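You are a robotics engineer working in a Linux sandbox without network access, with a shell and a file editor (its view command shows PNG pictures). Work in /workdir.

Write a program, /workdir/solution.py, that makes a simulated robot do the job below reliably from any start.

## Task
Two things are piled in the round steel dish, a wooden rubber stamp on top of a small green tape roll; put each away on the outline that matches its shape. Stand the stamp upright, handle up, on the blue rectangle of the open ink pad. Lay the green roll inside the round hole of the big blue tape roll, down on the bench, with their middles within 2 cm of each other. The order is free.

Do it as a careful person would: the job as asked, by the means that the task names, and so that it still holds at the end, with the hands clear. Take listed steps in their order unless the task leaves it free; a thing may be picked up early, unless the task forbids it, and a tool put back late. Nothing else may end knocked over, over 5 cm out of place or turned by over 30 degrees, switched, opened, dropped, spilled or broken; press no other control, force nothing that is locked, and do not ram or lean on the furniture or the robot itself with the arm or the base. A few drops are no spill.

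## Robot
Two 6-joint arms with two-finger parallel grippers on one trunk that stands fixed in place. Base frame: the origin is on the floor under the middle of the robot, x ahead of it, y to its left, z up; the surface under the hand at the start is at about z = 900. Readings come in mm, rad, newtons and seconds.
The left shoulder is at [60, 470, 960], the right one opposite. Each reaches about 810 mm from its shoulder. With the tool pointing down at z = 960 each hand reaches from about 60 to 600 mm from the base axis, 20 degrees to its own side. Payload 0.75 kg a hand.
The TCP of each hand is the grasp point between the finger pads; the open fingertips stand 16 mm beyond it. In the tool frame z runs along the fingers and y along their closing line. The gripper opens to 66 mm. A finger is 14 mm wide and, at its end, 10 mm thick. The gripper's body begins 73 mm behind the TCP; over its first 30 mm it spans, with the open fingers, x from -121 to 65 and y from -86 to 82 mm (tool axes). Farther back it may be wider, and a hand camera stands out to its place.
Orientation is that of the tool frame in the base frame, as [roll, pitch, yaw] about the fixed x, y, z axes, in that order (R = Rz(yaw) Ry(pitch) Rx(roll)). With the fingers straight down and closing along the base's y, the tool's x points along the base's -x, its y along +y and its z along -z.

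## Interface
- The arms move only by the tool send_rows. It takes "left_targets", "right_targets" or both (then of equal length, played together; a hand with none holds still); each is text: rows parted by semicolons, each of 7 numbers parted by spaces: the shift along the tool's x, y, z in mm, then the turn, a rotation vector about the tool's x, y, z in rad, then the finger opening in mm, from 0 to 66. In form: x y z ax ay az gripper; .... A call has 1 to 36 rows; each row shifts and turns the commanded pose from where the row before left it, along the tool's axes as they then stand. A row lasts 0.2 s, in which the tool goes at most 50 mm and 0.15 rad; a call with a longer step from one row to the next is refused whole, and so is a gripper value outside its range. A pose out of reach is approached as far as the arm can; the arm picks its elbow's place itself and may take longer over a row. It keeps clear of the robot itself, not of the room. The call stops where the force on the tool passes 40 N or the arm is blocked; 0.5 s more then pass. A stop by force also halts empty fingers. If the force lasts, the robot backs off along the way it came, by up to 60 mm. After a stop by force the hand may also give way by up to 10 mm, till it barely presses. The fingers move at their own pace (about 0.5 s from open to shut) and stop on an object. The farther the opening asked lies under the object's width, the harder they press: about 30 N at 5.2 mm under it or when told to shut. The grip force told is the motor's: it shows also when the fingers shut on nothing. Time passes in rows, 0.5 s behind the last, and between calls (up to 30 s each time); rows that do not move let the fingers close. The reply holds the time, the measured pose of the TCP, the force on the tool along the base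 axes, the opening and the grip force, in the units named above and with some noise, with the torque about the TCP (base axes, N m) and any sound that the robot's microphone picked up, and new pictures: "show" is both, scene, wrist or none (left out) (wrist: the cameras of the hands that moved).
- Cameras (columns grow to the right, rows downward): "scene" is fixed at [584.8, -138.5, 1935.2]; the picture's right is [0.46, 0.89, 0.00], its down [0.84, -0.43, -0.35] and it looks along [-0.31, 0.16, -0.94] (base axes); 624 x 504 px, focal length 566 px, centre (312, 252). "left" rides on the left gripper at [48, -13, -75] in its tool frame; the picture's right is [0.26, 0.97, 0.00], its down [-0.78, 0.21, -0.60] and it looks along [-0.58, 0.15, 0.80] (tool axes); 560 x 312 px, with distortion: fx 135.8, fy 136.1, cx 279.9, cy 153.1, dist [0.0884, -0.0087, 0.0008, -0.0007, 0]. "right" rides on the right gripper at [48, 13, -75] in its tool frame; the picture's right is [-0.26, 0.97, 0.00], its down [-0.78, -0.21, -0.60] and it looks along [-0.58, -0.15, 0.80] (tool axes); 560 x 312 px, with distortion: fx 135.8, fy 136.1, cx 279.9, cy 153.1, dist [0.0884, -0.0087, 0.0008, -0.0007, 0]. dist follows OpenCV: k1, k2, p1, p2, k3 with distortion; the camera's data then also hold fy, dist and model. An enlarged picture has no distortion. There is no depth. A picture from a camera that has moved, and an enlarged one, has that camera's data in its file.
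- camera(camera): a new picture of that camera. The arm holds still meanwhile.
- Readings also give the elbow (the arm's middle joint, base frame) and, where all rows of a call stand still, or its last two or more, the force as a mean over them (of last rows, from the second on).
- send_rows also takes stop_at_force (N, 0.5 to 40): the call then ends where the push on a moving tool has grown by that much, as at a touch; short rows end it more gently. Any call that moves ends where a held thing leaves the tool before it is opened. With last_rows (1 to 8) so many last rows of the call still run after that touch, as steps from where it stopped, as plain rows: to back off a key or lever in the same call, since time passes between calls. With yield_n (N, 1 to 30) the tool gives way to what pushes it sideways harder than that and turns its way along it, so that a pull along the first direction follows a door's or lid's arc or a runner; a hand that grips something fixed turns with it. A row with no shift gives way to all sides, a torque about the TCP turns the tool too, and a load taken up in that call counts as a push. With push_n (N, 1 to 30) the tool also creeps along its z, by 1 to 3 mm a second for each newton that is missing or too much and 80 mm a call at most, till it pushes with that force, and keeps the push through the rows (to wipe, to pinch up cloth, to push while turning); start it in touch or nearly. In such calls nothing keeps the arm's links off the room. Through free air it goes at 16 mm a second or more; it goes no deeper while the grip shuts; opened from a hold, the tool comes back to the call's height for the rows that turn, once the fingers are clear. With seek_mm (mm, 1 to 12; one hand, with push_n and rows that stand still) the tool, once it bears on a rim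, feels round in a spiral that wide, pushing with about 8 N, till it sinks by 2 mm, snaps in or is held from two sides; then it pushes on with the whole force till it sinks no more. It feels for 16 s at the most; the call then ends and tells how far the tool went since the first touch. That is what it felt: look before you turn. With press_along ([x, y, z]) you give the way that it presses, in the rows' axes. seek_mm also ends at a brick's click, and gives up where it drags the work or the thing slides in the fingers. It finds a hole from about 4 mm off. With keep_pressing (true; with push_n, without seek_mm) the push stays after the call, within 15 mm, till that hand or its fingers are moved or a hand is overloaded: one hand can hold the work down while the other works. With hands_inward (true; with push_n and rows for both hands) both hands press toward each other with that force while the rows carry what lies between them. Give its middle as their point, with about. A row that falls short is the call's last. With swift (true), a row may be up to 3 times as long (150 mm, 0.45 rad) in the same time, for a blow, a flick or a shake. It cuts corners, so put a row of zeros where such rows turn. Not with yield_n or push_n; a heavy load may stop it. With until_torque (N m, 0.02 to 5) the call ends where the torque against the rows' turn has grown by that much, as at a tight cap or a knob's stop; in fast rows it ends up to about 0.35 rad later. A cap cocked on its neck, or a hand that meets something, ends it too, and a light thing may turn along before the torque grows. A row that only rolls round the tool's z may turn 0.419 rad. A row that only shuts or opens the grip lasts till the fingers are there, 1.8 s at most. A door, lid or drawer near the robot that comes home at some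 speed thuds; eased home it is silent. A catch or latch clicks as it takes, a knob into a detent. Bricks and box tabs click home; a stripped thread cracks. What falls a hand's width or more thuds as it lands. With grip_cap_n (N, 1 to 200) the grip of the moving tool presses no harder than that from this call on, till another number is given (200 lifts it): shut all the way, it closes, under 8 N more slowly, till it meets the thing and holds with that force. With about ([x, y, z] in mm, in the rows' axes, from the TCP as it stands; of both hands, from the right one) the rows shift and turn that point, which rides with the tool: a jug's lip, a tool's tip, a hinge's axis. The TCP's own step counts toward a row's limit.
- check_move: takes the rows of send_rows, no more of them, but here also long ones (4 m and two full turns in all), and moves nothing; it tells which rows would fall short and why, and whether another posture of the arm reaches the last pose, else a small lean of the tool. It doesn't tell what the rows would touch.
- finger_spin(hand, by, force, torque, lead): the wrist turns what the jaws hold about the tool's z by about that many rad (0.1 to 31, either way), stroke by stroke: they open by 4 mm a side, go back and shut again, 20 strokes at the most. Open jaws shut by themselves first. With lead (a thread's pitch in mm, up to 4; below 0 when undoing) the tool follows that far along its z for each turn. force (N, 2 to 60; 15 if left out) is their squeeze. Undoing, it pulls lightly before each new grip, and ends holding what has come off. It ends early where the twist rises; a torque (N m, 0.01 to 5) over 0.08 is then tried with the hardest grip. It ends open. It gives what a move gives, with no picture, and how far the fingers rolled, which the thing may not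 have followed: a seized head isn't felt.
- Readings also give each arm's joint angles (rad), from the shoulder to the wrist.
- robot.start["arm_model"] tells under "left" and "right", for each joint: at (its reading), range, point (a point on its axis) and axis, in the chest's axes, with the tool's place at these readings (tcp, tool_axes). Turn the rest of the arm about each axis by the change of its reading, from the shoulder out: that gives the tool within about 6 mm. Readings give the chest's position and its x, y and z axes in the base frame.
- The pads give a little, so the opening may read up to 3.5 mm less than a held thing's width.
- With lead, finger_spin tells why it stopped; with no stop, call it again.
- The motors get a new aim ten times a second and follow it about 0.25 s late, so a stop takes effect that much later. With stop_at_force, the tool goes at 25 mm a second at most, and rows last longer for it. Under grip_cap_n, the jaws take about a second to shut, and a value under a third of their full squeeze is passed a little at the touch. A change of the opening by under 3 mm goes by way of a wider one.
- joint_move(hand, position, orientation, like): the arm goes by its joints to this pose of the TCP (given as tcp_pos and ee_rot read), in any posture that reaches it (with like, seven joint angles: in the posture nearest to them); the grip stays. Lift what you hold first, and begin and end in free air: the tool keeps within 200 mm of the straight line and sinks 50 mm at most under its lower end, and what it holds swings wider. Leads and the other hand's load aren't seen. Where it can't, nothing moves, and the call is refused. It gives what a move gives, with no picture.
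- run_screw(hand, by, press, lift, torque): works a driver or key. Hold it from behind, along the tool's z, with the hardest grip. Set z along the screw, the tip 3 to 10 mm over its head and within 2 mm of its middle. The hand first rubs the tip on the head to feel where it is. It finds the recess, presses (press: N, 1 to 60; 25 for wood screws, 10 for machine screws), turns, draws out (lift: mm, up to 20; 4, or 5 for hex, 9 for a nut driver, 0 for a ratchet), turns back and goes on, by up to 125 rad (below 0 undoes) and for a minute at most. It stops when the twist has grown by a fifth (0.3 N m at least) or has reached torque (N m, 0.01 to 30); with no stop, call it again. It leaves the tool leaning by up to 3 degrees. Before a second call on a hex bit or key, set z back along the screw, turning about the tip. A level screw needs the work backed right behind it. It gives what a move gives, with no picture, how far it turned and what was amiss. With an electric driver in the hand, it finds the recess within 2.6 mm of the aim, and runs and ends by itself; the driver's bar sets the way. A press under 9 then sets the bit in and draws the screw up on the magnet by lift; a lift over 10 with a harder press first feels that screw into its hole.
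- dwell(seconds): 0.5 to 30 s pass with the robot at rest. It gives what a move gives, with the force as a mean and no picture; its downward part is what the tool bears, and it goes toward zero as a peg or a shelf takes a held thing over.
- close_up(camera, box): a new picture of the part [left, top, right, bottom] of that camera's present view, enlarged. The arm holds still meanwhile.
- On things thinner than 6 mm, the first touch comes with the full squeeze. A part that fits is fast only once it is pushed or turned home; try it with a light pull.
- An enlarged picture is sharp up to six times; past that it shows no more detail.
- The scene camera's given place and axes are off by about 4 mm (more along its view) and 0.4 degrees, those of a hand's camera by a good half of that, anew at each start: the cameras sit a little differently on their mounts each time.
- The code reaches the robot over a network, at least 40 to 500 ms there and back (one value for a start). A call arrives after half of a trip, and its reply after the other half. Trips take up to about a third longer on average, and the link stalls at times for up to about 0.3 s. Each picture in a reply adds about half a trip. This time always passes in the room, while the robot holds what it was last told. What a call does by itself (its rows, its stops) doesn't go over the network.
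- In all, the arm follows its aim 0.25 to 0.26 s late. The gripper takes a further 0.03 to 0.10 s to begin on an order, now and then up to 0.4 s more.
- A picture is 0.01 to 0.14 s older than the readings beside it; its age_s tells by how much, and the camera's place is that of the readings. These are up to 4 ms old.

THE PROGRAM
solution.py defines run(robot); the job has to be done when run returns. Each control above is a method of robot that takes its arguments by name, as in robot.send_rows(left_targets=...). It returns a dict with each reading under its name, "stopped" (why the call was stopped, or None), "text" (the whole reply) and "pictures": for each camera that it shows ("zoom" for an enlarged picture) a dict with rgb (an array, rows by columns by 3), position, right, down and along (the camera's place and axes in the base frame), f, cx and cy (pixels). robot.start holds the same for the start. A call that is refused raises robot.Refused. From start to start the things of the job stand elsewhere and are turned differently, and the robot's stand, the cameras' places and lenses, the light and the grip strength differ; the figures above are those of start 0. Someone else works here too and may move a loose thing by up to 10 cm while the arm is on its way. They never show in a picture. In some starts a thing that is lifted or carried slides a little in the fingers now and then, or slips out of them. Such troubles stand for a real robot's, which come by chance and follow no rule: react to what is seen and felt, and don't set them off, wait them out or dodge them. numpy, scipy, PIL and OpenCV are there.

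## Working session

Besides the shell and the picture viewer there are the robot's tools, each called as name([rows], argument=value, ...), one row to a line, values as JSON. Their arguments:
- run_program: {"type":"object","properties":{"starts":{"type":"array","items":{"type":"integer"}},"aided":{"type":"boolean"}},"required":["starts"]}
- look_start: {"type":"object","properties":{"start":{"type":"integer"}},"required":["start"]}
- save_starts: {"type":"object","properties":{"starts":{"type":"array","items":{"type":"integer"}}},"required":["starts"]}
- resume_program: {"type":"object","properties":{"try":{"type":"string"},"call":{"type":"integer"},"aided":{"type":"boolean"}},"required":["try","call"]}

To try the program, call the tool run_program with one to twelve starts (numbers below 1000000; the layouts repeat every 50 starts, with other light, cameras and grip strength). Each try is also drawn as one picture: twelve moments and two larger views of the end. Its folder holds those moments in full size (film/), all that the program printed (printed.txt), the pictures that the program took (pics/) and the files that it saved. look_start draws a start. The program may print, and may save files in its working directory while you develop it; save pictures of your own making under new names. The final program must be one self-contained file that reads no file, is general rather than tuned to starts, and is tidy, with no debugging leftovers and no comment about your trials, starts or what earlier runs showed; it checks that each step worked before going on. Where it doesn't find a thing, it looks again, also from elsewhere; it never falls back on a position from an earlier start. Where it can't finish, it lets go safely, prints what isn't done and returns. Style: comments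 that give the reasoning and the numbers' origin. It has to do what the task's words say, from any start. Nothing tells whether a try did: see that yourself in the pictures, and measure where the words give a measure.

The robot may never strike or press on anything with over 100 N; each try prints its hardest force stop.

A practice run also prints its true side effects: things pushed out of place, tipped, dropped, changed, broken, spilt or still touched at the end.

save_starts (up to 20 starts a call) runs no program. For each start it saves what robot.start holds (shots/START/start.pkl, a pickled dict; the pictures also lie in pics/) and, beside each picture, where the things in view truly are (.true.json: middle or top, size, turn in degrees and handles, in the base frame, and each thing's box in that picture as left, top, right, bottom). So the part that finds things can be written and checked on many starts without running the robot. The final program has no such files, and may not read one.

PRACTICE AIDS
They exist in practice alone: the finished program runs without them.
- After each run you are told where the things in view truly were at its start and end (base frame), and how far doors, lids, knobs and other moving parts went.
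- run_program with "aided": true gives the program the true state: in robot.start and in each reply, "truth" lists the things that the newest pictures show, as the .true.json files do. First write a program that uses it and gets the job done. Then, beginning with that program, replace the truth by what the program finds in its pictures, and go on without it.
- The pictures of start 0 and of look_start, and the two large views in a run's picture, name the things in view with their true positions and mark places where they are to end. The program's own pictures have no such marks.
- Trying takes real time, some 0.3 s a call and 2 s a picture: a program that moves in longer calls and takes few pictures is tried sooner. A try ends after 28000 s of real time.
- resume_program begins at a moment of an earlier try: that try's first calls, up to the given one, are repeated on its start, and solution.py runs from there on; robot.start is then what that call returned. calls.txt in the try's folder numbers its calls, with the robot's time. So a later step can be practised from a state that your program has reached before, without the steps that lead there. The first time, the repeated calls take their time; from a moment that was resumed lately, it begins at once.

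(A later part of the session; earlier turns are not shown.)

run_program(starts=[1000,1003,1006,1010,1013,1018,1022,1025,1028,1033,1036,1038])

```text
start 1000: the program ran to its end; ended at 110 s after 72 calls; force stops 0; side effects: none; picture: runs/023_start1000/film.png
truly, at the start (base frame, mm): rubber stamp middle [289.0, 0.0, 965.0], turned -90.0 degrees; ink pad top [415.0, -309.0, 914.0], turned 108.0 degrees; insulating tape middle [289.0, 0.0, 916.0], turned -90.0 degrees; white front bench middle [590.0, 185.0, 885.0], turned -90.0 degrees; steel sample dish middle [289.0, 0.0, 925.0], turned -90.0 degrees; masking tape middle [358.0, 317.0, 912.0], turned -90.0 degrees; plastic cup middle [514.0, 220.0, 953.0], turned -105.0 degrees; ink pad middle [381.0, -320.0, 908.0], turned 108.0 degrees; cup lid middle [560.0, -255.0, 1004.0], turned -85.0 degrees; plastic cup middle [560.0, -255.0, 953.0], turned -85.0 degrees; plastic cup middle [555.0, -350.0, 953.0], turned -65.0 degrees; cracked cup middle [599.0, 300.0, 953.0], turned -85.0 degrees
truly, at the end (base frame, mm): rubber stamp middle [417.0, -308.0, 953.0], turned -73.0 degrees; ink pad top [416.0, -309.0, 914.0], turned 108.0 degrees; insulating tape middle [362.0, 315.0, 909.0], turned -103.0 degrees; white front bench middle [590.0, 185.0, 885.0], turned -90.0 degrees; masking tape middle [358.0, 317.0, 912.0], turned -90.0 degrees; ink pad middle [381.0, -320.0, 908.0], turned 108.0 degrees; plastic cup middle [555.0, -350.0, 953.0], turned -65.0 degrees; cup lid middle [560.0, -255.0, 1004.0], turned -85.0 degrees; plastic cup middle [514.0, 220.0, 953.0], turned -105.0 degrees; plastic cup middle [560.0, -255.0, 953.0], turned -85.0 degrees; cracked cup middle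 [599.0, 300.0, 953.0], turned -85.0 degrees; green test key middle [630.0, 400.0, 947.0], slid to -0.0 (shut 0.0, open 3.0)
truly, parts that move: green test key slides from 0 (shut) to 3 (open) mm: -0 at the start, -0 to -0 on the way, -0 at the end; yellow reset key slides from 0 (shut) to 3 (open) mm: -0 at the start, -0 to -0 on the way, -0 at the end; blue find part key slides from 0 (shut) to 3 (open) mm: -0 at the start, -0 to -0 on the way, -0 at the end; black forward key slides from 0 (shut) to 3 (open) mm: -0 at the start, -0 to -0 on the way, -0 at the end; green belt on key slides from 0 (shut) to 3 (open) mm: -0 at the start, -0 to -0 on the way, -0 at the end; feed handwheel turns from 0 (shut) to 360 (open) degrees: -0 at the start, -0 to -0 on the way, -0 at the end; red belt off key slides from 0 (shut) to 3 (open) mm: -0 at the start, -0 to -0 on the way, -0 at the end; red emergency stop button slides from 0 (shut) to 6 (open) mm: 0 at the start, 0 to 0 on the way, 0 at the end
Done: the stamp stands on the ink pad and the green roll lies in the blue roll.

start 1003: the program ran to its end; ended at 103 s after 71 calls; force stops 0; side effects: none; picture: runs/023_start1003/film.png
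truly, at the start (base frame, mm): rubber stamp middle [410.0, -36.0, 965.0], turned -90.0 degrees; ink pad top [399.0, -351.0, 914.0], turned 163.0 degrees; insulating tape middle [410.0, -36.0, 916.0], turned -90.0 degrees; white front bench middle [640.0, 185.0, 885.0], turned -90.0 degrees; steel sample dish middle [410.0, -36.0, 925.0], turned -90.0 degrees; masking tape middle [338.0, 313.0, 912.0], turned -90.0 degrees; ink pad middle [388.0, -386.0, 908.0], turned 163.0 degrees; cup lid middle [610.0, -255.0, 1004.0], turned -85.0 degrees; plastic cup middle [610.0, -255.0, 953.0], turned -85.0 degrees; plastic cup middle [635.0, 184.0, 953.0], turned -105.0 degrees
truly, at the end (base frame, mm): rubber stamp middle [399.0, -351.0, 953.0], turned -17.0 degrees; ink pad top [399.0, -351.0, 914.0], turned 163.0 degrees; insulating tape middle [337.0, 312.0, 909.0], turned -94.0 degrees; white front bench middle [640.0, 185.0, 885.0], turned -90.0 degrees; masking tape middle [338.0, 313.0, 912.0], turned -90.0 degrees; ink pad middle [388.0, -386.0, 908.0], turned 163.0 degrees; plastic cup middle [605.0, -350.0, 953.0], turned -65.0 degrees; cup lid middle [610.0, -255.0, 1004.0], turned -85.0 degrees
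truly, parts that move: yellow reset key slides from 0 (shut) to 3 (open) mm: -0 at the start, -0 to -0 on the way, -0 at the end; blue find part key slides from 0 (shut) to 3 (open) mm: -0 at the start, -0 to -0 on the way, -0 at the end; black forward key slides from 0 (shut) to 3 (open) mm: -0 at the start, -0 to -0 on the way, -0 at the end; white back key slides from 0 (shut) to 3 (open) mm: -0 at the start, -0 to -0 on the way, -0 at the end; feed handwheel turns from 0 (shut) to 360 (open) degrees: -0 at the start, -0 to -0 on the way, -0 at the end; red main switch turns from -90 (shut) to 0 (open) degrees: 0 at the start, 0 to 0 on the way, 0 at the end; red belt off key slides from 0 (shut) to 3 (open) mm: -0 at the start, -0 to -0 on the way, -0 at the end; red emergency stop button slides from 0 (shut) to 6 (open) mm: 0 at the start, 0 to 0 on the way, 0 at the end
Done: the stamp stands on the ink pad and the green roll lies in the blue roll.

start 1006: the program ran to its end; ended at 101 s after 71 calls; force stops 0; side effects: none; picture: runs/023_start1006/film.png
truly, at the start (base frame, mm): rubber stamp middle [421.0, 0.0, 965.0], turned -90.0 degrees; ink pad top [324.0, -178.0, 914.0], turned -95.0 degrees; insulating tape middle [421.0, 0.0, 916.0], turned -90.0 degrees; white front bench middle [590.0, 185.0, 885.0], turned -90.0 degrees; masking tape middle [344.0, 218.0, 912.0], turned -90.0 degrees; ink pad middle [360.0, -181.0, 908.0], turned -95.0 degrees; steel sample dish middle [421.0, 0.0, 925.0], turned -90.0 degrees; cup lid middle [560.0, -255.0, 1004.0], turned -85.0 degrees; plastic cup middle [560.0, -255.0, 953.0], turned -85.0 degrees; plastic cup middle [646.0, 220.0, 953.0], turned -105.0 degrees; plastic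 cup middle [555.0, -350.0, 953.0], turned -65.0 degrees; green test key middle [630.0, 400.0, 947.0], slid to -0.0 (shut 0.0, open 3.0); white back key middle [712.0, 135.0, 952.0], slid to -0.0 (shut 0.0, open 3.0)
truly, at the end (base frame, mm): rubber stamp middle [327.0, -175.0, 953.0], turned -96.0 degrees; ink pad top [324.0, -177.0, 914.0], turned -95.0 degrees; insulating tape middle [345.0, 217.0, 909.0], turned -90.0 degrees; white front bench middle [590.0, 185.0, 885.0], turned -90.0 degrees; masking tape middle [344.0, 218.0, 912.0], turned -90.0 degrees; ink pad middle [360.0, -181.0, 908.0], turned -95.0 degrees; plastic cup middle [555.0, -350.0, 953.0], turned -65.0 degrees; cup lid middle [560.0, -255.0, 1004.0], turned -85.0 degrees
truly, parts that move: green test key slides from 0 (shut) to 3 (open) mm: -0 at the start, -0 to -0 on the way, -0 at the end; white back key slides from 0 (shut) to 3 (open) mm: -0 at the start, -0 to -0 on the way, -0 at the end; yellow reset key slides from 0 (shut) to 3 (open) mm: -0 at the start, -0 to -0 on the way, -0 at the end; blue find part key slides from 0 (shut) to 3 (open) mm: -0 at the start, -0 to -0 on the way, -0 at the end; black forward key slides from 0 (shut) to 3 (open) mm: -0 at the start, -0 to -0 on the way, -0 at the end; red belt off key slides from 0 (shut) to 3 (open) mm: -0 at the start, -0 to -0 on the way, -0 at the end; red main switch turns from -90 (shut) to 0 (open) degrees: 0 at the start, 0 to 0 on the way, 0 at the end; black mode switch turns from 0 (shut) to 60 (open) degrees: 0 at the start, 0 to 0 on the way, 0 at the end
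Done: the stamp stands on the ink pad and the green roll lies in the blue roll.

start 1010: the program ran to its end; ended at 95 s after 72 calls; force stops 0; side effects: none; picture: runs/023_start1010/film.png
truly, at the start (base frame, mm): rubber stamp middle [289.0, 50.0, 965.0], turned -90.0 degrees; ink pad top [352.0, -216.0, 914.0], turned -76.0 degrees; insulating tape middle [289.0, 50.0, 916.0], turned -90.0 degrees; white front bench middle [590.0, 235.0, 885.0], turned -90.0 degrees; steel sample dish middle [289.0, 50.0, 925.0], turned -90.0 degrees; masking tape middle [382.0, 275.0, 912.0], turned -90.0 degrees; ink pad middle [387.0, -208.0, 908.0], turned -76.0 degrees; plastic cup middle [514.0, 270.0, 953.0], turned -105.0 degrees; cup lid middle [560.0, -205.0, 1004.0], turned -85.0 degrees; plastic cup middle [560.0, -205.0, 953.0], turned -85.0 degrees; cracked cup middle [599.0, 350.0, 953.0], turned -85.0 degrees; plastic cup middle [555.0, -300.0, 953.0], turned -65.0 degrees
truly, at the end (base frame, mm): rubber stamp middle [354.0, -216.0, 953.0], turned -76.0 degrees; ink pad top [352.0, -216.0, 914.0], turned -77.0 degrees; insulating tape middle [385.0, 275.0, 909.0], turned -91.0 degrees; white front bench middle [590.0, 235.0, 885.0], turned -90.0 degrees; masking tape middle [382.0, 275.0, 912.0], turned -90.0 degrees; ink pad middle [387.0, -208.0, 908.0], turned -77.0 degrees; plastic cup middle [514.0, 270.0, 953.0], turned -105.0 degrees; plastic cup middle [555.0, -300.0, 953.0], turned -65.0 degrees; cracked cup middle [599.0, 350.0, 953.0], turned -85.0 degrees; cup lid middle [560.0, -205.0, 1004.0], turned -85.0 degrees; plastic cup middle [560.0, -205.0, 953.0], turned -85.0 degrees
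truly, parts that move: green test key slides from 0 (shut) to 3 (open) mm: -0 at the start, -0 to -0 on the way, -0 at the end; yellow reset key slides from 0 (shut) to 3 (open) mm: -0 at the start, -0 to -0 on the way, -0 at the end; blue find part key slides from 0 (shut) to 3 (open) mm: -0 at the start, -0 to -0 on the way, -0 at the end; green belt on key slides from 0 (shut) to 3 (open) mm: -0 at the start, -0 to -0 on the way, -0 at the end; black forward key slides from 0 (shut) to 3 (open) mm: -0 at the start, -0 to -0 on the way, -0 at the end; feed handwheel turns from 0 (shut) to 360 (open) degrees: -0 at the start, -0 to -0 on the way, -0 at the end; red belt off key slides from 0 (shut) to 3 (open) mm: -0 at the start, -0 to -0 on the way, -0 at the end; white back key slides from 0 (shut) to 3 (open) mm: -0 at the start, -0 to -0 on the way, -0 at the end
Done: the stamp stands on the ink pad and the green roll lies in the blue roll.

start 1013: the program ran to its end; ended at 102 s after 71 calls; force stops 0; side effects: none; picture: runs/023_start1013/film.png
truly, at the start (base frame, mm): rubber stamp middle [360.0, 29.0, 965.0], turned -90.0 degrees; ink pad top [290.0, -195.0, 914.0], turned -14.0 degrees; insulating tape middle [360.0, 29.0, 916.0], turned -90.0 degrees; white front bench middle [590.0, 185.0, 885.0], turned -90.0 degrees; ink pad middle [299.0, -160.0, 908.0], turned -14.0 degrees; steel sample dish middle [360.0, 29.0, 925.0], turned -90.0 degrees; masking tape middle [440.0, 288.0, 912.0], turned -90.0 degrees; cup lid middle [560.0, -255.0, 1004.0], turned -85.0 degrees; plastic cup middle [560.0, -255.0, 953.0], turned -85.0 degrees; plastic cup middle [585.0, 249.0, 953.0], turned -105.0 degrees; plastic cup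 middle [555.0, -350.0, 953.0], turned -65.0 degrees
truly, at the end (base frame, mm): rubber stamp middle [292.0, -193.0, 953.0], turned -14.0 degrees; ink pad top [290.0, -195.0, 914.0], turned -14.0 degrees; insulating tape middle [443.0, 288.0, 909.0], turned -28.0 degrees; white front bench middle [590.0, 185.0, 885.0], turned -90.0 degrees; masking tape middle [440.0, 288.0, 912.0], turned -90.0 degrees; ink pad middle [299.0, -160.0, 908.0], turned -14.0 degrees; plastic cup middle [555.0, -350.0, 953.0], turned -65.0 degrees; cup lid middle [560.0, -255.0, 1004.0], turned -85.0 degrees; plastic cup middle [560.0, -255.0, 953.0], turned -85.0 degrees; green test key middle [630.0, 400.0, 947.0], slid to -0.0 (shut 0.0, open 3.0); plastic cup middle [585.0, 249.0, 953.0], turned -105.0 degrees
truly, parts that move: green test key slides from 0 (shut) to 3 (open) mm: -0 at the start, -0 to -0 on the way, -0 at the end; yellow reset key slides from 0 (shut) to 3 (open) mm: -0 at the start, -0 to -0 on the way, -0 at the end; blue find part key slides from 0 (shut) to 3 (open) mm: -0 at the start, -0 to -0 on the way, -0 at the end; black forward key slides from 0 (shut) to 3 (open) mm: -0 at the start, -0 to -0 on the way, -0 at the end; green belt on key slides from 0 (shut) to 3 (open) mm: -0 at the start, -0 to -0 on the way, -0 at the end; white back key slides from 0 (shut) to 3 (open) mm: -0 at the start, -0 to -0 on the way, -0 at the end; red belt off key slides from 0 (shut) to 3 (open) mm: -0 at the start, -0 to -0 on the way, -0 at the end; feed handwheel turns from 0 (shut) to 360 (open) degrees: -0 at the start, -0 to -0 on the way, -0 at the end
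Done: the stamp stands on the ink pad and the green roll lies in the blue roll.

start 1018: the program ran to its end; ended at 108 s after 72 calls; force stops 0; side effects: none; picture: runs/023_start1018/film.png
truly, at the start (base frame, mm): rubber stamp middle [311.0, 0.0, 965.0], turned -90.0 degrees; ink pad top [358.0, -208.0, 914.0], turned 149.0 degrees; insulating tape middle [311.0, 0.0, 916.0], turned -90.0 degrees; white front bench middle [590.0, 185.0, 885.0], turned -90.0 degrees; steel sample dish middle [311.0, 0.0, 925.0], turned -90.0 degrees; ink pad middle [339.0, -239.0, 908.0], turned 149.0 degrees; masking tape middle [282.0, 334.0, 912.0], turned -90.0 degrees; plastic cup middle [536.0, 220.0, 953.0], turned -105.0 degrees; cup lid middle [560.0, -255.0, 1004.0], turned -85.0 degrees; plastic cup middle [560.0, -255.0, 953.0], turned -85.0 degrees; plastic cup middle [555.0, -350.0, 953.0], turned -65.0 degrees; cracked cup middle [621.0, 300.0, 953.0], turned -85.0 degrees
truly, at the end (base frame, mm): rubber stamp middle [359.0, -209.0, 953.0], turned -31.0 degrees; ink pad top [358.0, -208.0, 914.0], turned 149.0 degrees; insulating tape middle [280.0, 332.0, 909.0], turned -105.0 degrees; white front bench middle [590.0, 185.0, 885.0], turned -90.0 degrees; masking tape middle [282.0, 334.0, 912.0], turned -90.0 degrees; ink pad middle [339.0, -239.0, 908.0], turned 149.0 degrees; plastic cup middle [555.0, -350.0, 953.0], turned -65.0 degrees; cup lid middle [560.0, -255.0, 1004.0], turned -85.0 degrees; plastic cup middle [536.0, 220.0, 953.0], turned -105.0 degrees; plastic cup middle [560.0, -255.0, 953.0], turned -85.0 degrees; green test key middle [630.0, 400.0, 947.0], slid to -0.0 (shut 0.0, open 3.0); cracked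 cup middle [621.0, 300.0, 953.0], turned -85.0 degrees
truly, parts that move: green test key slides from 0 (shut) to 3 (open) mm: -0 at the start, -0 to -0 on the way, -0 at the end; yellow reset key slides from 0 (shut) to 3 (open) mm: -0 at the start, -0 to -0 on the way, -0 at the end; blue find part key slides from 0 (shut) to 3 (open) mm: -0 at the start, -0 to -0 on the way, -0 at the end; black forward key slides from 0 (shut) to 3 (open) mm: -0 at the start, -0 to -0 on the way, -0 at the end; green belt on key slides from 0 (shut) to 3 (open) mm: -0 at the start, -0 to -0 on the way, -0 at the end; white back key slides from 0 (shut) to 3 (open) mm: -0 at the start, -0 to -0 on the way, -0 at the end; red belt off key slides from 0 (shut) to 3 (open) mm: -0 at the start, -0 to -0 on the way, -0 at the end; feed handwheel turns from 0 (shut) to 360 (open) degrees: -0 at the start, -0 to -0 on the way, -0 at the end
Done: the stamp stands on the ink pad and the green roll lies in the blue roll.

start 1022: the program ran to its end; ended at 94 s after 72 calls; force stops 0; side effects: none; picture: runs/023_start1022/film.png
truly, at the start (base frame, mm): rubber stamp middle [317.0, 0.0, 965.0], turned -90.0 degrees; ink pad top [407.0, -246.0, 914.0], turned -5.0 degrees; insulating tape middle [317.0, 0.0, 916.0], turned -90.0 degrees; white front bench middle [590.0, 185.0, 885.0], turned -90.0 degrees; steel sample dish middle [317.0, 0.0, 925.0], turned -90.0 degrees; ink pad middle [410.0, -210.0, 908.0], turned -5.0 degrees; masking tape middle [337.0, 275.0, 912.0], turned -90.0 degrees; cup lid middle [560.0, -255.0, 1004.0], turned -85.0 degrees; plastic cup middle [542.0, 220.0, 953.0], turned -105.0 degrees; plastic cup middle [560.0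, -255.0, 953.0], turned -85.0 degrees; plastic cup middle [555.0, -350.0, 953.0], turned -65.0 degrees
truly, at the end (base frame, mm): rubber stamp middle [411.0, -243.0, 953.0], turned -4.0 degrees; ink pad top [407.0, -246.0, 914.0], turned -4.0 degrees; insulating tape middle [340.0, 273.0, 909.0], turned -95.0 degrees; white front bench middle [590.0, 185.0, 885.0], turned -90.0 degrees; masking tape middle [337.0, 275.0, 912.0], turned -90.0 degrees; ink pad middle [410.0, -210.0, 908.0], turned -4.0 degrees; plastic cup middle [555.0, -350.0, 953.0], turned -65.0 degrees; cup lid middle [560.0, -255.0, 1004.0], turned -85.0 degrees; plastic cup middle [542.0, 220.0, 953.0], turned -105.0 degrees; plastic cup middle [560.0, -255.0, 953.0], turned -85.0 degrees; green test key middle [630.0, 400.0, 947.0], slid to -0.0 (shut 0.0, open 3.0)
truly, parts that move: green test key slides from 0 (shut) to 3 (open) mm: -0 at the start, -0 to -0 on the way, -0 at the end; yellow reset key slides from 0 (shut) to 3 (open) mm: -0 at the start, -0 to -0 on the way, -0 at the end; blue find part key slides from 0 (shut) to 3 (open) mm: -0 at the start, -0 to -0 on the way, -0 at the end; green belt on key slides from 0 (shut) to 3 (open) mm: -0 at the start, -0 to -0 on the way, -0 at the end; black forward key slides from 0 (shut) to 3 (open) mm: -0 at the start, -0 to -0 on the way, -0 at the end; red belt off key slides from 0 (shut) to 3 (open) mm: -0 at the start, -0 to -0 on the way, -0 at the end; white back key slides from 0 (shut) to 3 (open) mm: -0 at the start, -0 to -0 on the way, -0 at the end; feed handwheel turns from 0 (shut) to 360 (open) degrees: -0 at the start, -0 to -0 on the way, -0 at the end
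Done: the stamp stands on the ink pad and the green roll lies in the blue roll.

start 1025: the program ran to its end; ended at 125 s after 71 calls; force stops 0; side effects: none; picture: runs/023_start1025/film.png
truly, at the start (base frame, mm): rubber stamp middle [410.0, 21.0, 965.0], turned -90.0 degrees; ink pad top [476.0, -243.0, 914.0], turned 79.0 degrees; insulating tape middle [410.0, 21.0, 916.0], turned -90.0 degrees; white front bench middle [640.0, 235.0, 885.0], turned -90.0 degrees; steel sample dish middle [410.0, 21.0, 925.0], turned -90.0 degrees; masking tape middle [504.0, 254.0, 912.0], turned -90.0 degrees; ink pad middle [440.0, -236.0, 908.0], turned 79.0 degrees; cup lid middle [610.0, -205.0, 1004.0], turned -85.0 degrees; plastic cup middle [635.0, 241.0, 953.0], turned -105.0 degrees; plastic cup middle [610.0, -205.0, 953.0], turned -85.0 degrees; plastic cup middle [605.0, -300.0, 953.0], turned -65.0 degrees
truly, at the end (base frame, mm): rubber stamp middle [480.0, -240.0, 953.0], turned -100.0 degrees; insulating tape middle [503.0, 254.0, 909.0], turned -24.0 degrees; white front bench middle [640.0, 235.0, 885.0], turned -90.0 degrees; ink pad middle [440.0, -236.0, 908.0], turned 79.0 degrees; masking tape middle [504.0, 254.0, 912.0], turned -90.0 degrees; plastic cup middle [605.0, -300.0, 953.0], turned -65.0 degrees
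truly, parts that move: yellow reset key slides from 0 (shut) to 3 (open) mm: -0 at the start, -0 to -0 on the way, -0 at the end; green belt on key slides from 0 (shut) to 3 (open) mm: -0 at the start, -0 to -0 on the way, -0 at the end; blue find part key slides from 0 (shut) to 3 (open) mm: -0 at the start, -0 to -0 on the way, -0 at the end; red belt off key slides from 0 (shut) to 3 (open) mm: -0 at the start, -0 to -0 on the way, -0 at the end; black forward key slides from 0 (shut) to 3 (open) mm: -0 at the start, -0 to -0 on the way, -0 at the end; feed handwheel turns from 0 (shut) to 360 (open) degrees: -0 at the start, -0 to -0 on the way, -0 at the end; red emergency stop button slides from 0 (shut) to 6 (open) mm: 0 at the start, 0 to 0 on the way, 0 at the end; white back key slides from 0 (shut) to 3 (open) mm: -0 at the start, -0 to -0 on the way, -0 at the end
Done: the stamp stands on the ink pad and the green roll lies in the blue roll.

start 1028: the program ran to its end; ended at 88 s after 71 calls; force stops 0; side effects: none; picture: runs/023_start1028/film.png
truly, at the start (base frame, mm): rubber stamp middle [360.0, 41.0, 965.0], turned -90.0 degrees; ink pad top [378.0, -227.0, 914.0], turned 172.0 degrees; insulating tape middle [360.0, 41.0, 916.0], turned -90.0 degrees; white front bench middle [590.0, 185.0, 885.0], turned -90.0 degrees; steel sample dish middle [360.0, 41.0, 925.0], turned -90.0 degrees; masking tape middle [422.0, 374.0, 912.0], turned -90.0 degrees; ink pad middle [373.0, -263.0, 908.0], turned 172.0 degrees; plastic cup middle [555.0, -350.0, 953.0], turned -65.0 degrees; plastic cup middle [585.0, 261.0, 953.0], turned -105.0 degrees; cup lid middle [560.0, -255.0, 1004.0], turned -85.0 degrees; plastic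 cup middle [560.0, -255.0, 953.0], turned -85.0 degrees; green test key middle [630.0, 400.0, 947.0], slid to -0.0 (shut 0.0, open 3.0); cracked cup middle [670.0, 341.0, 953.0], turned -85.0 degrees
truly, at the end (base frame, mm): rubber stamp middle [379.0, -226.0, 953.0], turned -8.0 degrees; ink pad top [378.0, -227.0, 914.0], turned 172.0 degrees; insulating tape middle [423.0, 375.0, 909.0], turned -76.0 degrees; white front bench middle [590.0, 185.0, 885.0], turned -90.0 degrees; masking tape middle [422.0, 374.0, 912.0], turned -90.0 degrees; ink pad middle [373.0, -263.0, 908.0], turned 172.0 degrees; plastic cup middle [555.0, -350.0, 953.0], turned -65.0 degrees; cup lid middle [560.0, -255.0, 1004.0], turned -85.0 degrees; plastic cup middle [560.0, -255.0, 953.0], turned -85.0 degrees; plastic cup middle [585.0, 261.0, 953.0], turned -105.0 degrees; green test key middle [630.0, 400.0, 947.0], slid to -0.0 (shut 0.0, open 3.0)
truly, parts that move: green test key slides from 0 (shut) to 3 (open) mm: -0 at the start, -0 to -0 on the way, -0 at the end; blue find part key slides from 0 (shut) to 3 (open) mm: -0 at the start, -0 to -0 on the way, -0 at the end; yellow reset key slides from 0 (shut) to 3 (open) mm: -0 at the start, -0 to -0 on the way, -0 at the end; black forward key slides from 0 (shut) to 3 (open) mm: -0 at the start, -0 to -0 on the way, -0 at the end; green belt on key slides from 0 (shut) to 3 (open) mm: -0 at the start, -0 to -0 on the way, -0 at the end; white back key slides from 0 (shut) to 3 (open) mm: -0 at the start, -0 to -0 on the way, -0 at the end; red belt off key slides from 0 (shut) to 3 (open) mm: -0 at the start, -0 to -0 on the way, -0 at the end; feed handwheel turns from 0 (shut) to 360 (open) degrees: -0 at the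 start, -0 to -0 on the way, -0 at the end
Done: the stamp stands on the ink pad and the green roll lies in the blue roll.

start 1033: the program ran to its end; ended at 104 s after 84 calls; force stops 0; side effects: none; picture: runs/023_start1033/film.png
truly, at the start (base frame, mm): rubber stamp middle [393.0, 0.0, 965.0], turned -90.0 degrees; ink pad top [337.0, -179.0, 914.0], turned 87.0 degrees; insulating tape middle [393.0, 0.0, 916.0], turned -90.0 degrees; white front bench middle [590.0, 185.0, 885.0], turned -90.0 degrees; ink pad middle [301.0, -177.0, 908.0], turned 87.0 degrees; steel sample dish middle [393.0, 0.0, 925.0], turned -90.0 degrees; masking tape middle [440.0, 194.0, 912.0], turned -90.0 degrees; cup lid middle [560.0, -255.0, 1004.0], turned -85.0 degrees; plastic cup middle [560.0, -255.0, 953.0], turned -85.0 degrees; plastic cup middle [555.0, -350.0, 953.0], turned -65.0 degrees; plastic cup middle [618.0, 220.0, 953.0], turned -105.0 degrees
truly, at the end (base frame, mm): rubber stamp middle [337.0, -180.0, 953.0], turned -92.0 degrees; ink pad top [337.0, -179.0, 914.0], turned 87.0 degrees; insulating tape middle [440.0, 194.0, 909.0], turned -81.0 degrees; white front bench middle [590.0, 185.0, 885.0], turned -90.0 degrees; ink pad middle [301.0, -177.0, 908.0], turned 87.0 degrees; plastic cup middle [555.0, -350.0, 953.0], turned -65.0 degrees; cup lid middle [560.0, -255.0, 1004.0], turned -85.0 degrees; masking tape middle [440.0, 194.0, 912.0], turned -90.0 degrees; plastic cup middle [560.0, -255.0, 953.0], turned -85.0 degrees; green test key middle [630.0, 400.0, 947.0], slid to -0.0 (shut 0.0, open 3.0)
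truly, parts that move: green test key slides from 0 (shut) to 3 (open) mm: -0 at the start, -0 to -0 on the way, -0 at the end; yellow reset key slides from 0 (shut) to 3 (open) mm: -0 at the start, -0 to -0 on the way, -0 at the end; blue find part key slides from 0 (shut) to 3 (open) mm: -0 at the start, -0 to -0 on the way, -0 at the end; green belt on key slides from 0 (shut) to 3 (open) mm: -0 at the start, -0 to -0 on the way, -0 at the end; black forward key slides from 0 (shut) to 3 (open) mm: -0 at the start, -0 to -0 on the way, -0 at the end; red belt off key slides from 0 (shut) to 3 (open) mm: -0 at the start, -0 to -0 on the way, -0 at the end; white back key slides from 0 (shut) to 3 (open) mm: -0 at the start, -0 to -0 on the way, -0 at the end; red main switch turns from -90 (shut) to 0 (open) degrees: 0 at the start, 0 to 0 on the way, 0 at the end
Done: the stamp stands on the ink pad and the green roll lies in the blue roll.

start 1036: the program ran to its end; ended at 87 s after 71 calls; force stops 0; side effects: none; picture: runs/023_start1036/film.png
truly, at the start (base frame, mm): rubber stamp middle [362.0, 0.0, 965.0], turned -90.0 degrees; ink pad top [357.0, -355.0, 914.0], turned 12.0 degrees; insulating tape middle [362.0, 0.0, 916.0], turned -90.0 degrees; white front bench middle [640.0, 185.0, 885.0], turned -90.0 degrees; ink pad middle [350.0, -319.0, 908.0], turned 12.0 degrees; steel sample dish middle [362.0, 0.0, 925.0], turned -90.0 degrees; masking tape middle [388.0, 246.0, 912.0], turned -90.0 degrees; cup lid middle [610.0, -255.0, 1004.0], turned -85.0 degrees; plastic cup middle [610.0, -255.0, 953.0], turned -85.0 degrees; plastic cup middle [605.0, -350.0, 953.0], turned -65.0 degrees; plastic cup middle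 [587.0, 220.0, 953.0], turned -105.0 degrees; green test key middle [680.0, 400.0, 947.0], slid to -0.0 (shut 0.0, open 3.0)
truly, at the end (base frame, mm): rubber stamp middle [360.0, -353.0, 953.0], turned -169.0 degrees; insulating tape middle [389.0, 247.0, 909.0], turned -83.0 degrees; white front bench middle [640.0, 185.0, 885.0], turned -90.0 degrees; ink pad middle [350.0, -319.0, 908.0], turned 12.0 degrees; masking tape middle [388.0, 246.0, 912.0], turned -90.0 degrees; plastic cup middle [605.0, -350.0, 953.0], turned -65.0 degrees; cup lid middle [610.0, -255.0, 1004.0], turned -85.0 degrees
truly, parts that move: green test key slides from 0 (shut) to 3 (open) mm: -0 at the start, -0 to -0 on the way, -0 at the end; yellow reset key slides from 0 (shut) to 3 (open) mm: -0 at the start, -0 to -0 on the way, -0 at the end; blue find part key slides from 0 (shut) to 3 (open) mm: -0 at the start, -0 to -0 on the way, -0 at the end; green belt on key slides from 0 (shut) to 3 (open) mm: -0 at the start, -0 to -0 on the way, -0 at the end; black forward key slides from 0 (shut) to 3 (open) mm: -0 at the start, -0 to -0 on the way, -0 at the end; red belt off key slides from 0 (shut) to 3 (open) mm: -0 at the start, -0 to -0 on the way, -0 at the end; white back key slides from 0 (shut) to 3 (open) mm: -0 at the start, -0 to -0 on the way, -0 at the end; feed handwheel turns from 0 (shut) to 360 (open) degrees: -0 at the start, -0 to -0 on the way, -0 at the end
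Done: the stamp stands on the ink pad and the green roll lies in the blue roll.

start 1038: the program ran to its end; ended at 132 s after 94 calls; force stops 0; side effects: none; picture: runs/023_start1038/film.png
truly, at the start (base frame, mm): rubber stamp middle [399.0, -50.0, 965.0], turned -90.0 degrees; ink pad top [379.0, -262.0, 914.0], turned -11.0 degrees; insulating tape middle [399.0, -50.0, 916.0], turned -90.0 degrees; white front bench middle [590.0, 135.0, 885.0], turned -90.0 degrees; steel sample dish middle [399.0, -50.0, 925.0], turned -90.0 degrees; ink pad middle [386.0, -226.0, 908.0], turned -11.0 degrees; cup lid middle [560.0, -305.0, 1004.0], turned -85.0 degrees; masking tape middle [424.0, 183.0, 912.0], turned -90.0 degrees; kitchen scale tare button middle [544.0, 675.0, 919.0], slid to -0.0 (shut 0.0, open 2.0); plastic cup middle [560.0, -305.0, 953.0], turned -85.0 degrees; green test key middle [630.0, 350.0, 947.0], slid to -0.0 (shut 0.0, open 3.0); tester ram middle [730.0, 410.0, 1164.0], slid to 0.0 (shut 0.0, open 58.0); top drawer middle [385.0, 637.0, 766.0], slid to 0.0 (shut 0.0, open 360.0); plastic cup middle [555.0, -400.0, 953.0], turned -65.0 degrees
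truly, at the end (base frame, mm): rubber stamp middle [381.0, -263.0, 953.0], turned -11.0 degrees; ink pad top [379.0, -262.0, 914.0], turned -11.0 degrees; insulating tape middle [426.0, 185.0, 909.0], turned -83.0 degrees; white front bench middle [590.0, 135.0, 885.0], turned -90.0 degrees; ink pad middle [386.0, -226.0, 908.0], turned -11.0 degrees; plastic cup middle [555.0, -400.0, 953.0], turned -65.0 degrees; cup lid middle [560.0, -305.0, 1004.0], turned -85.0 degrees; masking tape middle [424.0, 183.0, 912.0], turned -90.0 degrees; plastic cup middle [560.0, -305.0, 953.0], turned -85.0 degrees; green test key middle [630.0, 350.0, 947.0], slid to -0.0 (shut 0.0, open 3.0)
truly, parts that move: kitchen scale tare button slides from 0 (shut) to 2 (open) mm: -0 at the start, -0 to -0 on the way, -0 at the end; green test key slides from 0 (shut) to 3 (open) mm: -0 at the start, -0 to -0 on the way, -0 at the end; tester ram slides from 0 (shut) to 58 (open) mm: 0 at the start, 0 to 0 on the way, 0 at the end; top drawer slides from 0 (shut) to 360 (open) mm: 0 at the start, 0 to 0 on the way, 0 at the end; yellow reset key slides from 0 (shut) to 3 (open) mm: -0 at the start, -0 to -0 on the way, -0 at the end; blue find part key slides from 0 (shut) to 3 (open) mm: -0 at the start, -0 to -0 on the way, -0 at the end; green belt on key slides from 0 (shut) to 3 (open) mm: -0 at the start, -0 to -0 on the way, -0 at the end; black forward key slides from 0 (shut) to 3 (open) mm: -0 at the start, -0 to -0 on the way, -0 at the end
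Done: the stamp stands on the ink pad and the green roll lies in the blue roll.
```

```bash
cd /workdir; for s in 1033 1038; do echo == $s; cat runs/023_start$s/printed.txt; cut -c1-60 runs/023_start$s/calls.txt | grep -v send_rows | tr -s ' ' | cut -c1-44 | tr '\n' '|'; echo; done; head -3 runs/023_start1038/calls.txt | cut -c1-200
```

```text
== 1033
Done: the stamp stands on the ink pad and the green roll lies in the blue roll.
3 5.0 s camera|4 5.2 s camera|5 6.4 s close_up|6 6.8 s camera|7 10.2 s close_up|8 12.3 s close_up|9 14.4 s close_up|10 16.7 s close_up|37 53.8 s camera|38 54.0 s close_up|39 55.5 s close_up|40 56.0 s close_up|41 56.7 s camera|42 56.9 s camera|43 57.3 s close_up|44 57.5 s camera|45 57.7 s close_up|47 61.6 s camera|48 61.8 s close_up|49 62.5 s camera|50 62.7 s close_up|79 101.4 s camera|80 101.6 s close_up|81 103.1 s close_up|82 103.5 s close_up|83 104.1 s camera|84 104.3 s close_up|
== 1038
Done: the stamp stands on the ink pad and the green roll lies in the blue roll.
3 3.5 s camera|4 3.7 s camera|5 5.1 s close_up|6 5.5 s camera|7 8.4 s close_up|8 10.6 s close_up|10 14.6 s camera|11 18.0 s close_up|12 19.8 s close_up|13 22.0 s close_up|14 23.9 s camera|15 27.0 s close_up|16 28.7 s close_up|18 32.6 s camera|19 35.8 s close_up|20 37.5 s close_up|21 39.4 s close_up|22 41.1 s camera|23 44.1 s close_up|24 45.7 s close_up|50 81.8 s camera|51 82.0 s close_up|52 83.8 s close_up|53 84.2 s close_up|54 84.7 s close_up|55 85.2 s camera|56 85.4 s camera|57 85.9 s close_up|58 86.1 s camera|59 86.4 s close_up|88 127.6 s camera|89 127.8 s close_up|90 129.6 s close_up|91 130.0 s close_up|92 130.5 s close_up|93 131.2 s camera|94 131.4 s close_up|
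1 1.1 s send_rows
2 3.4 s send_rows
3 3.5 s camera
```

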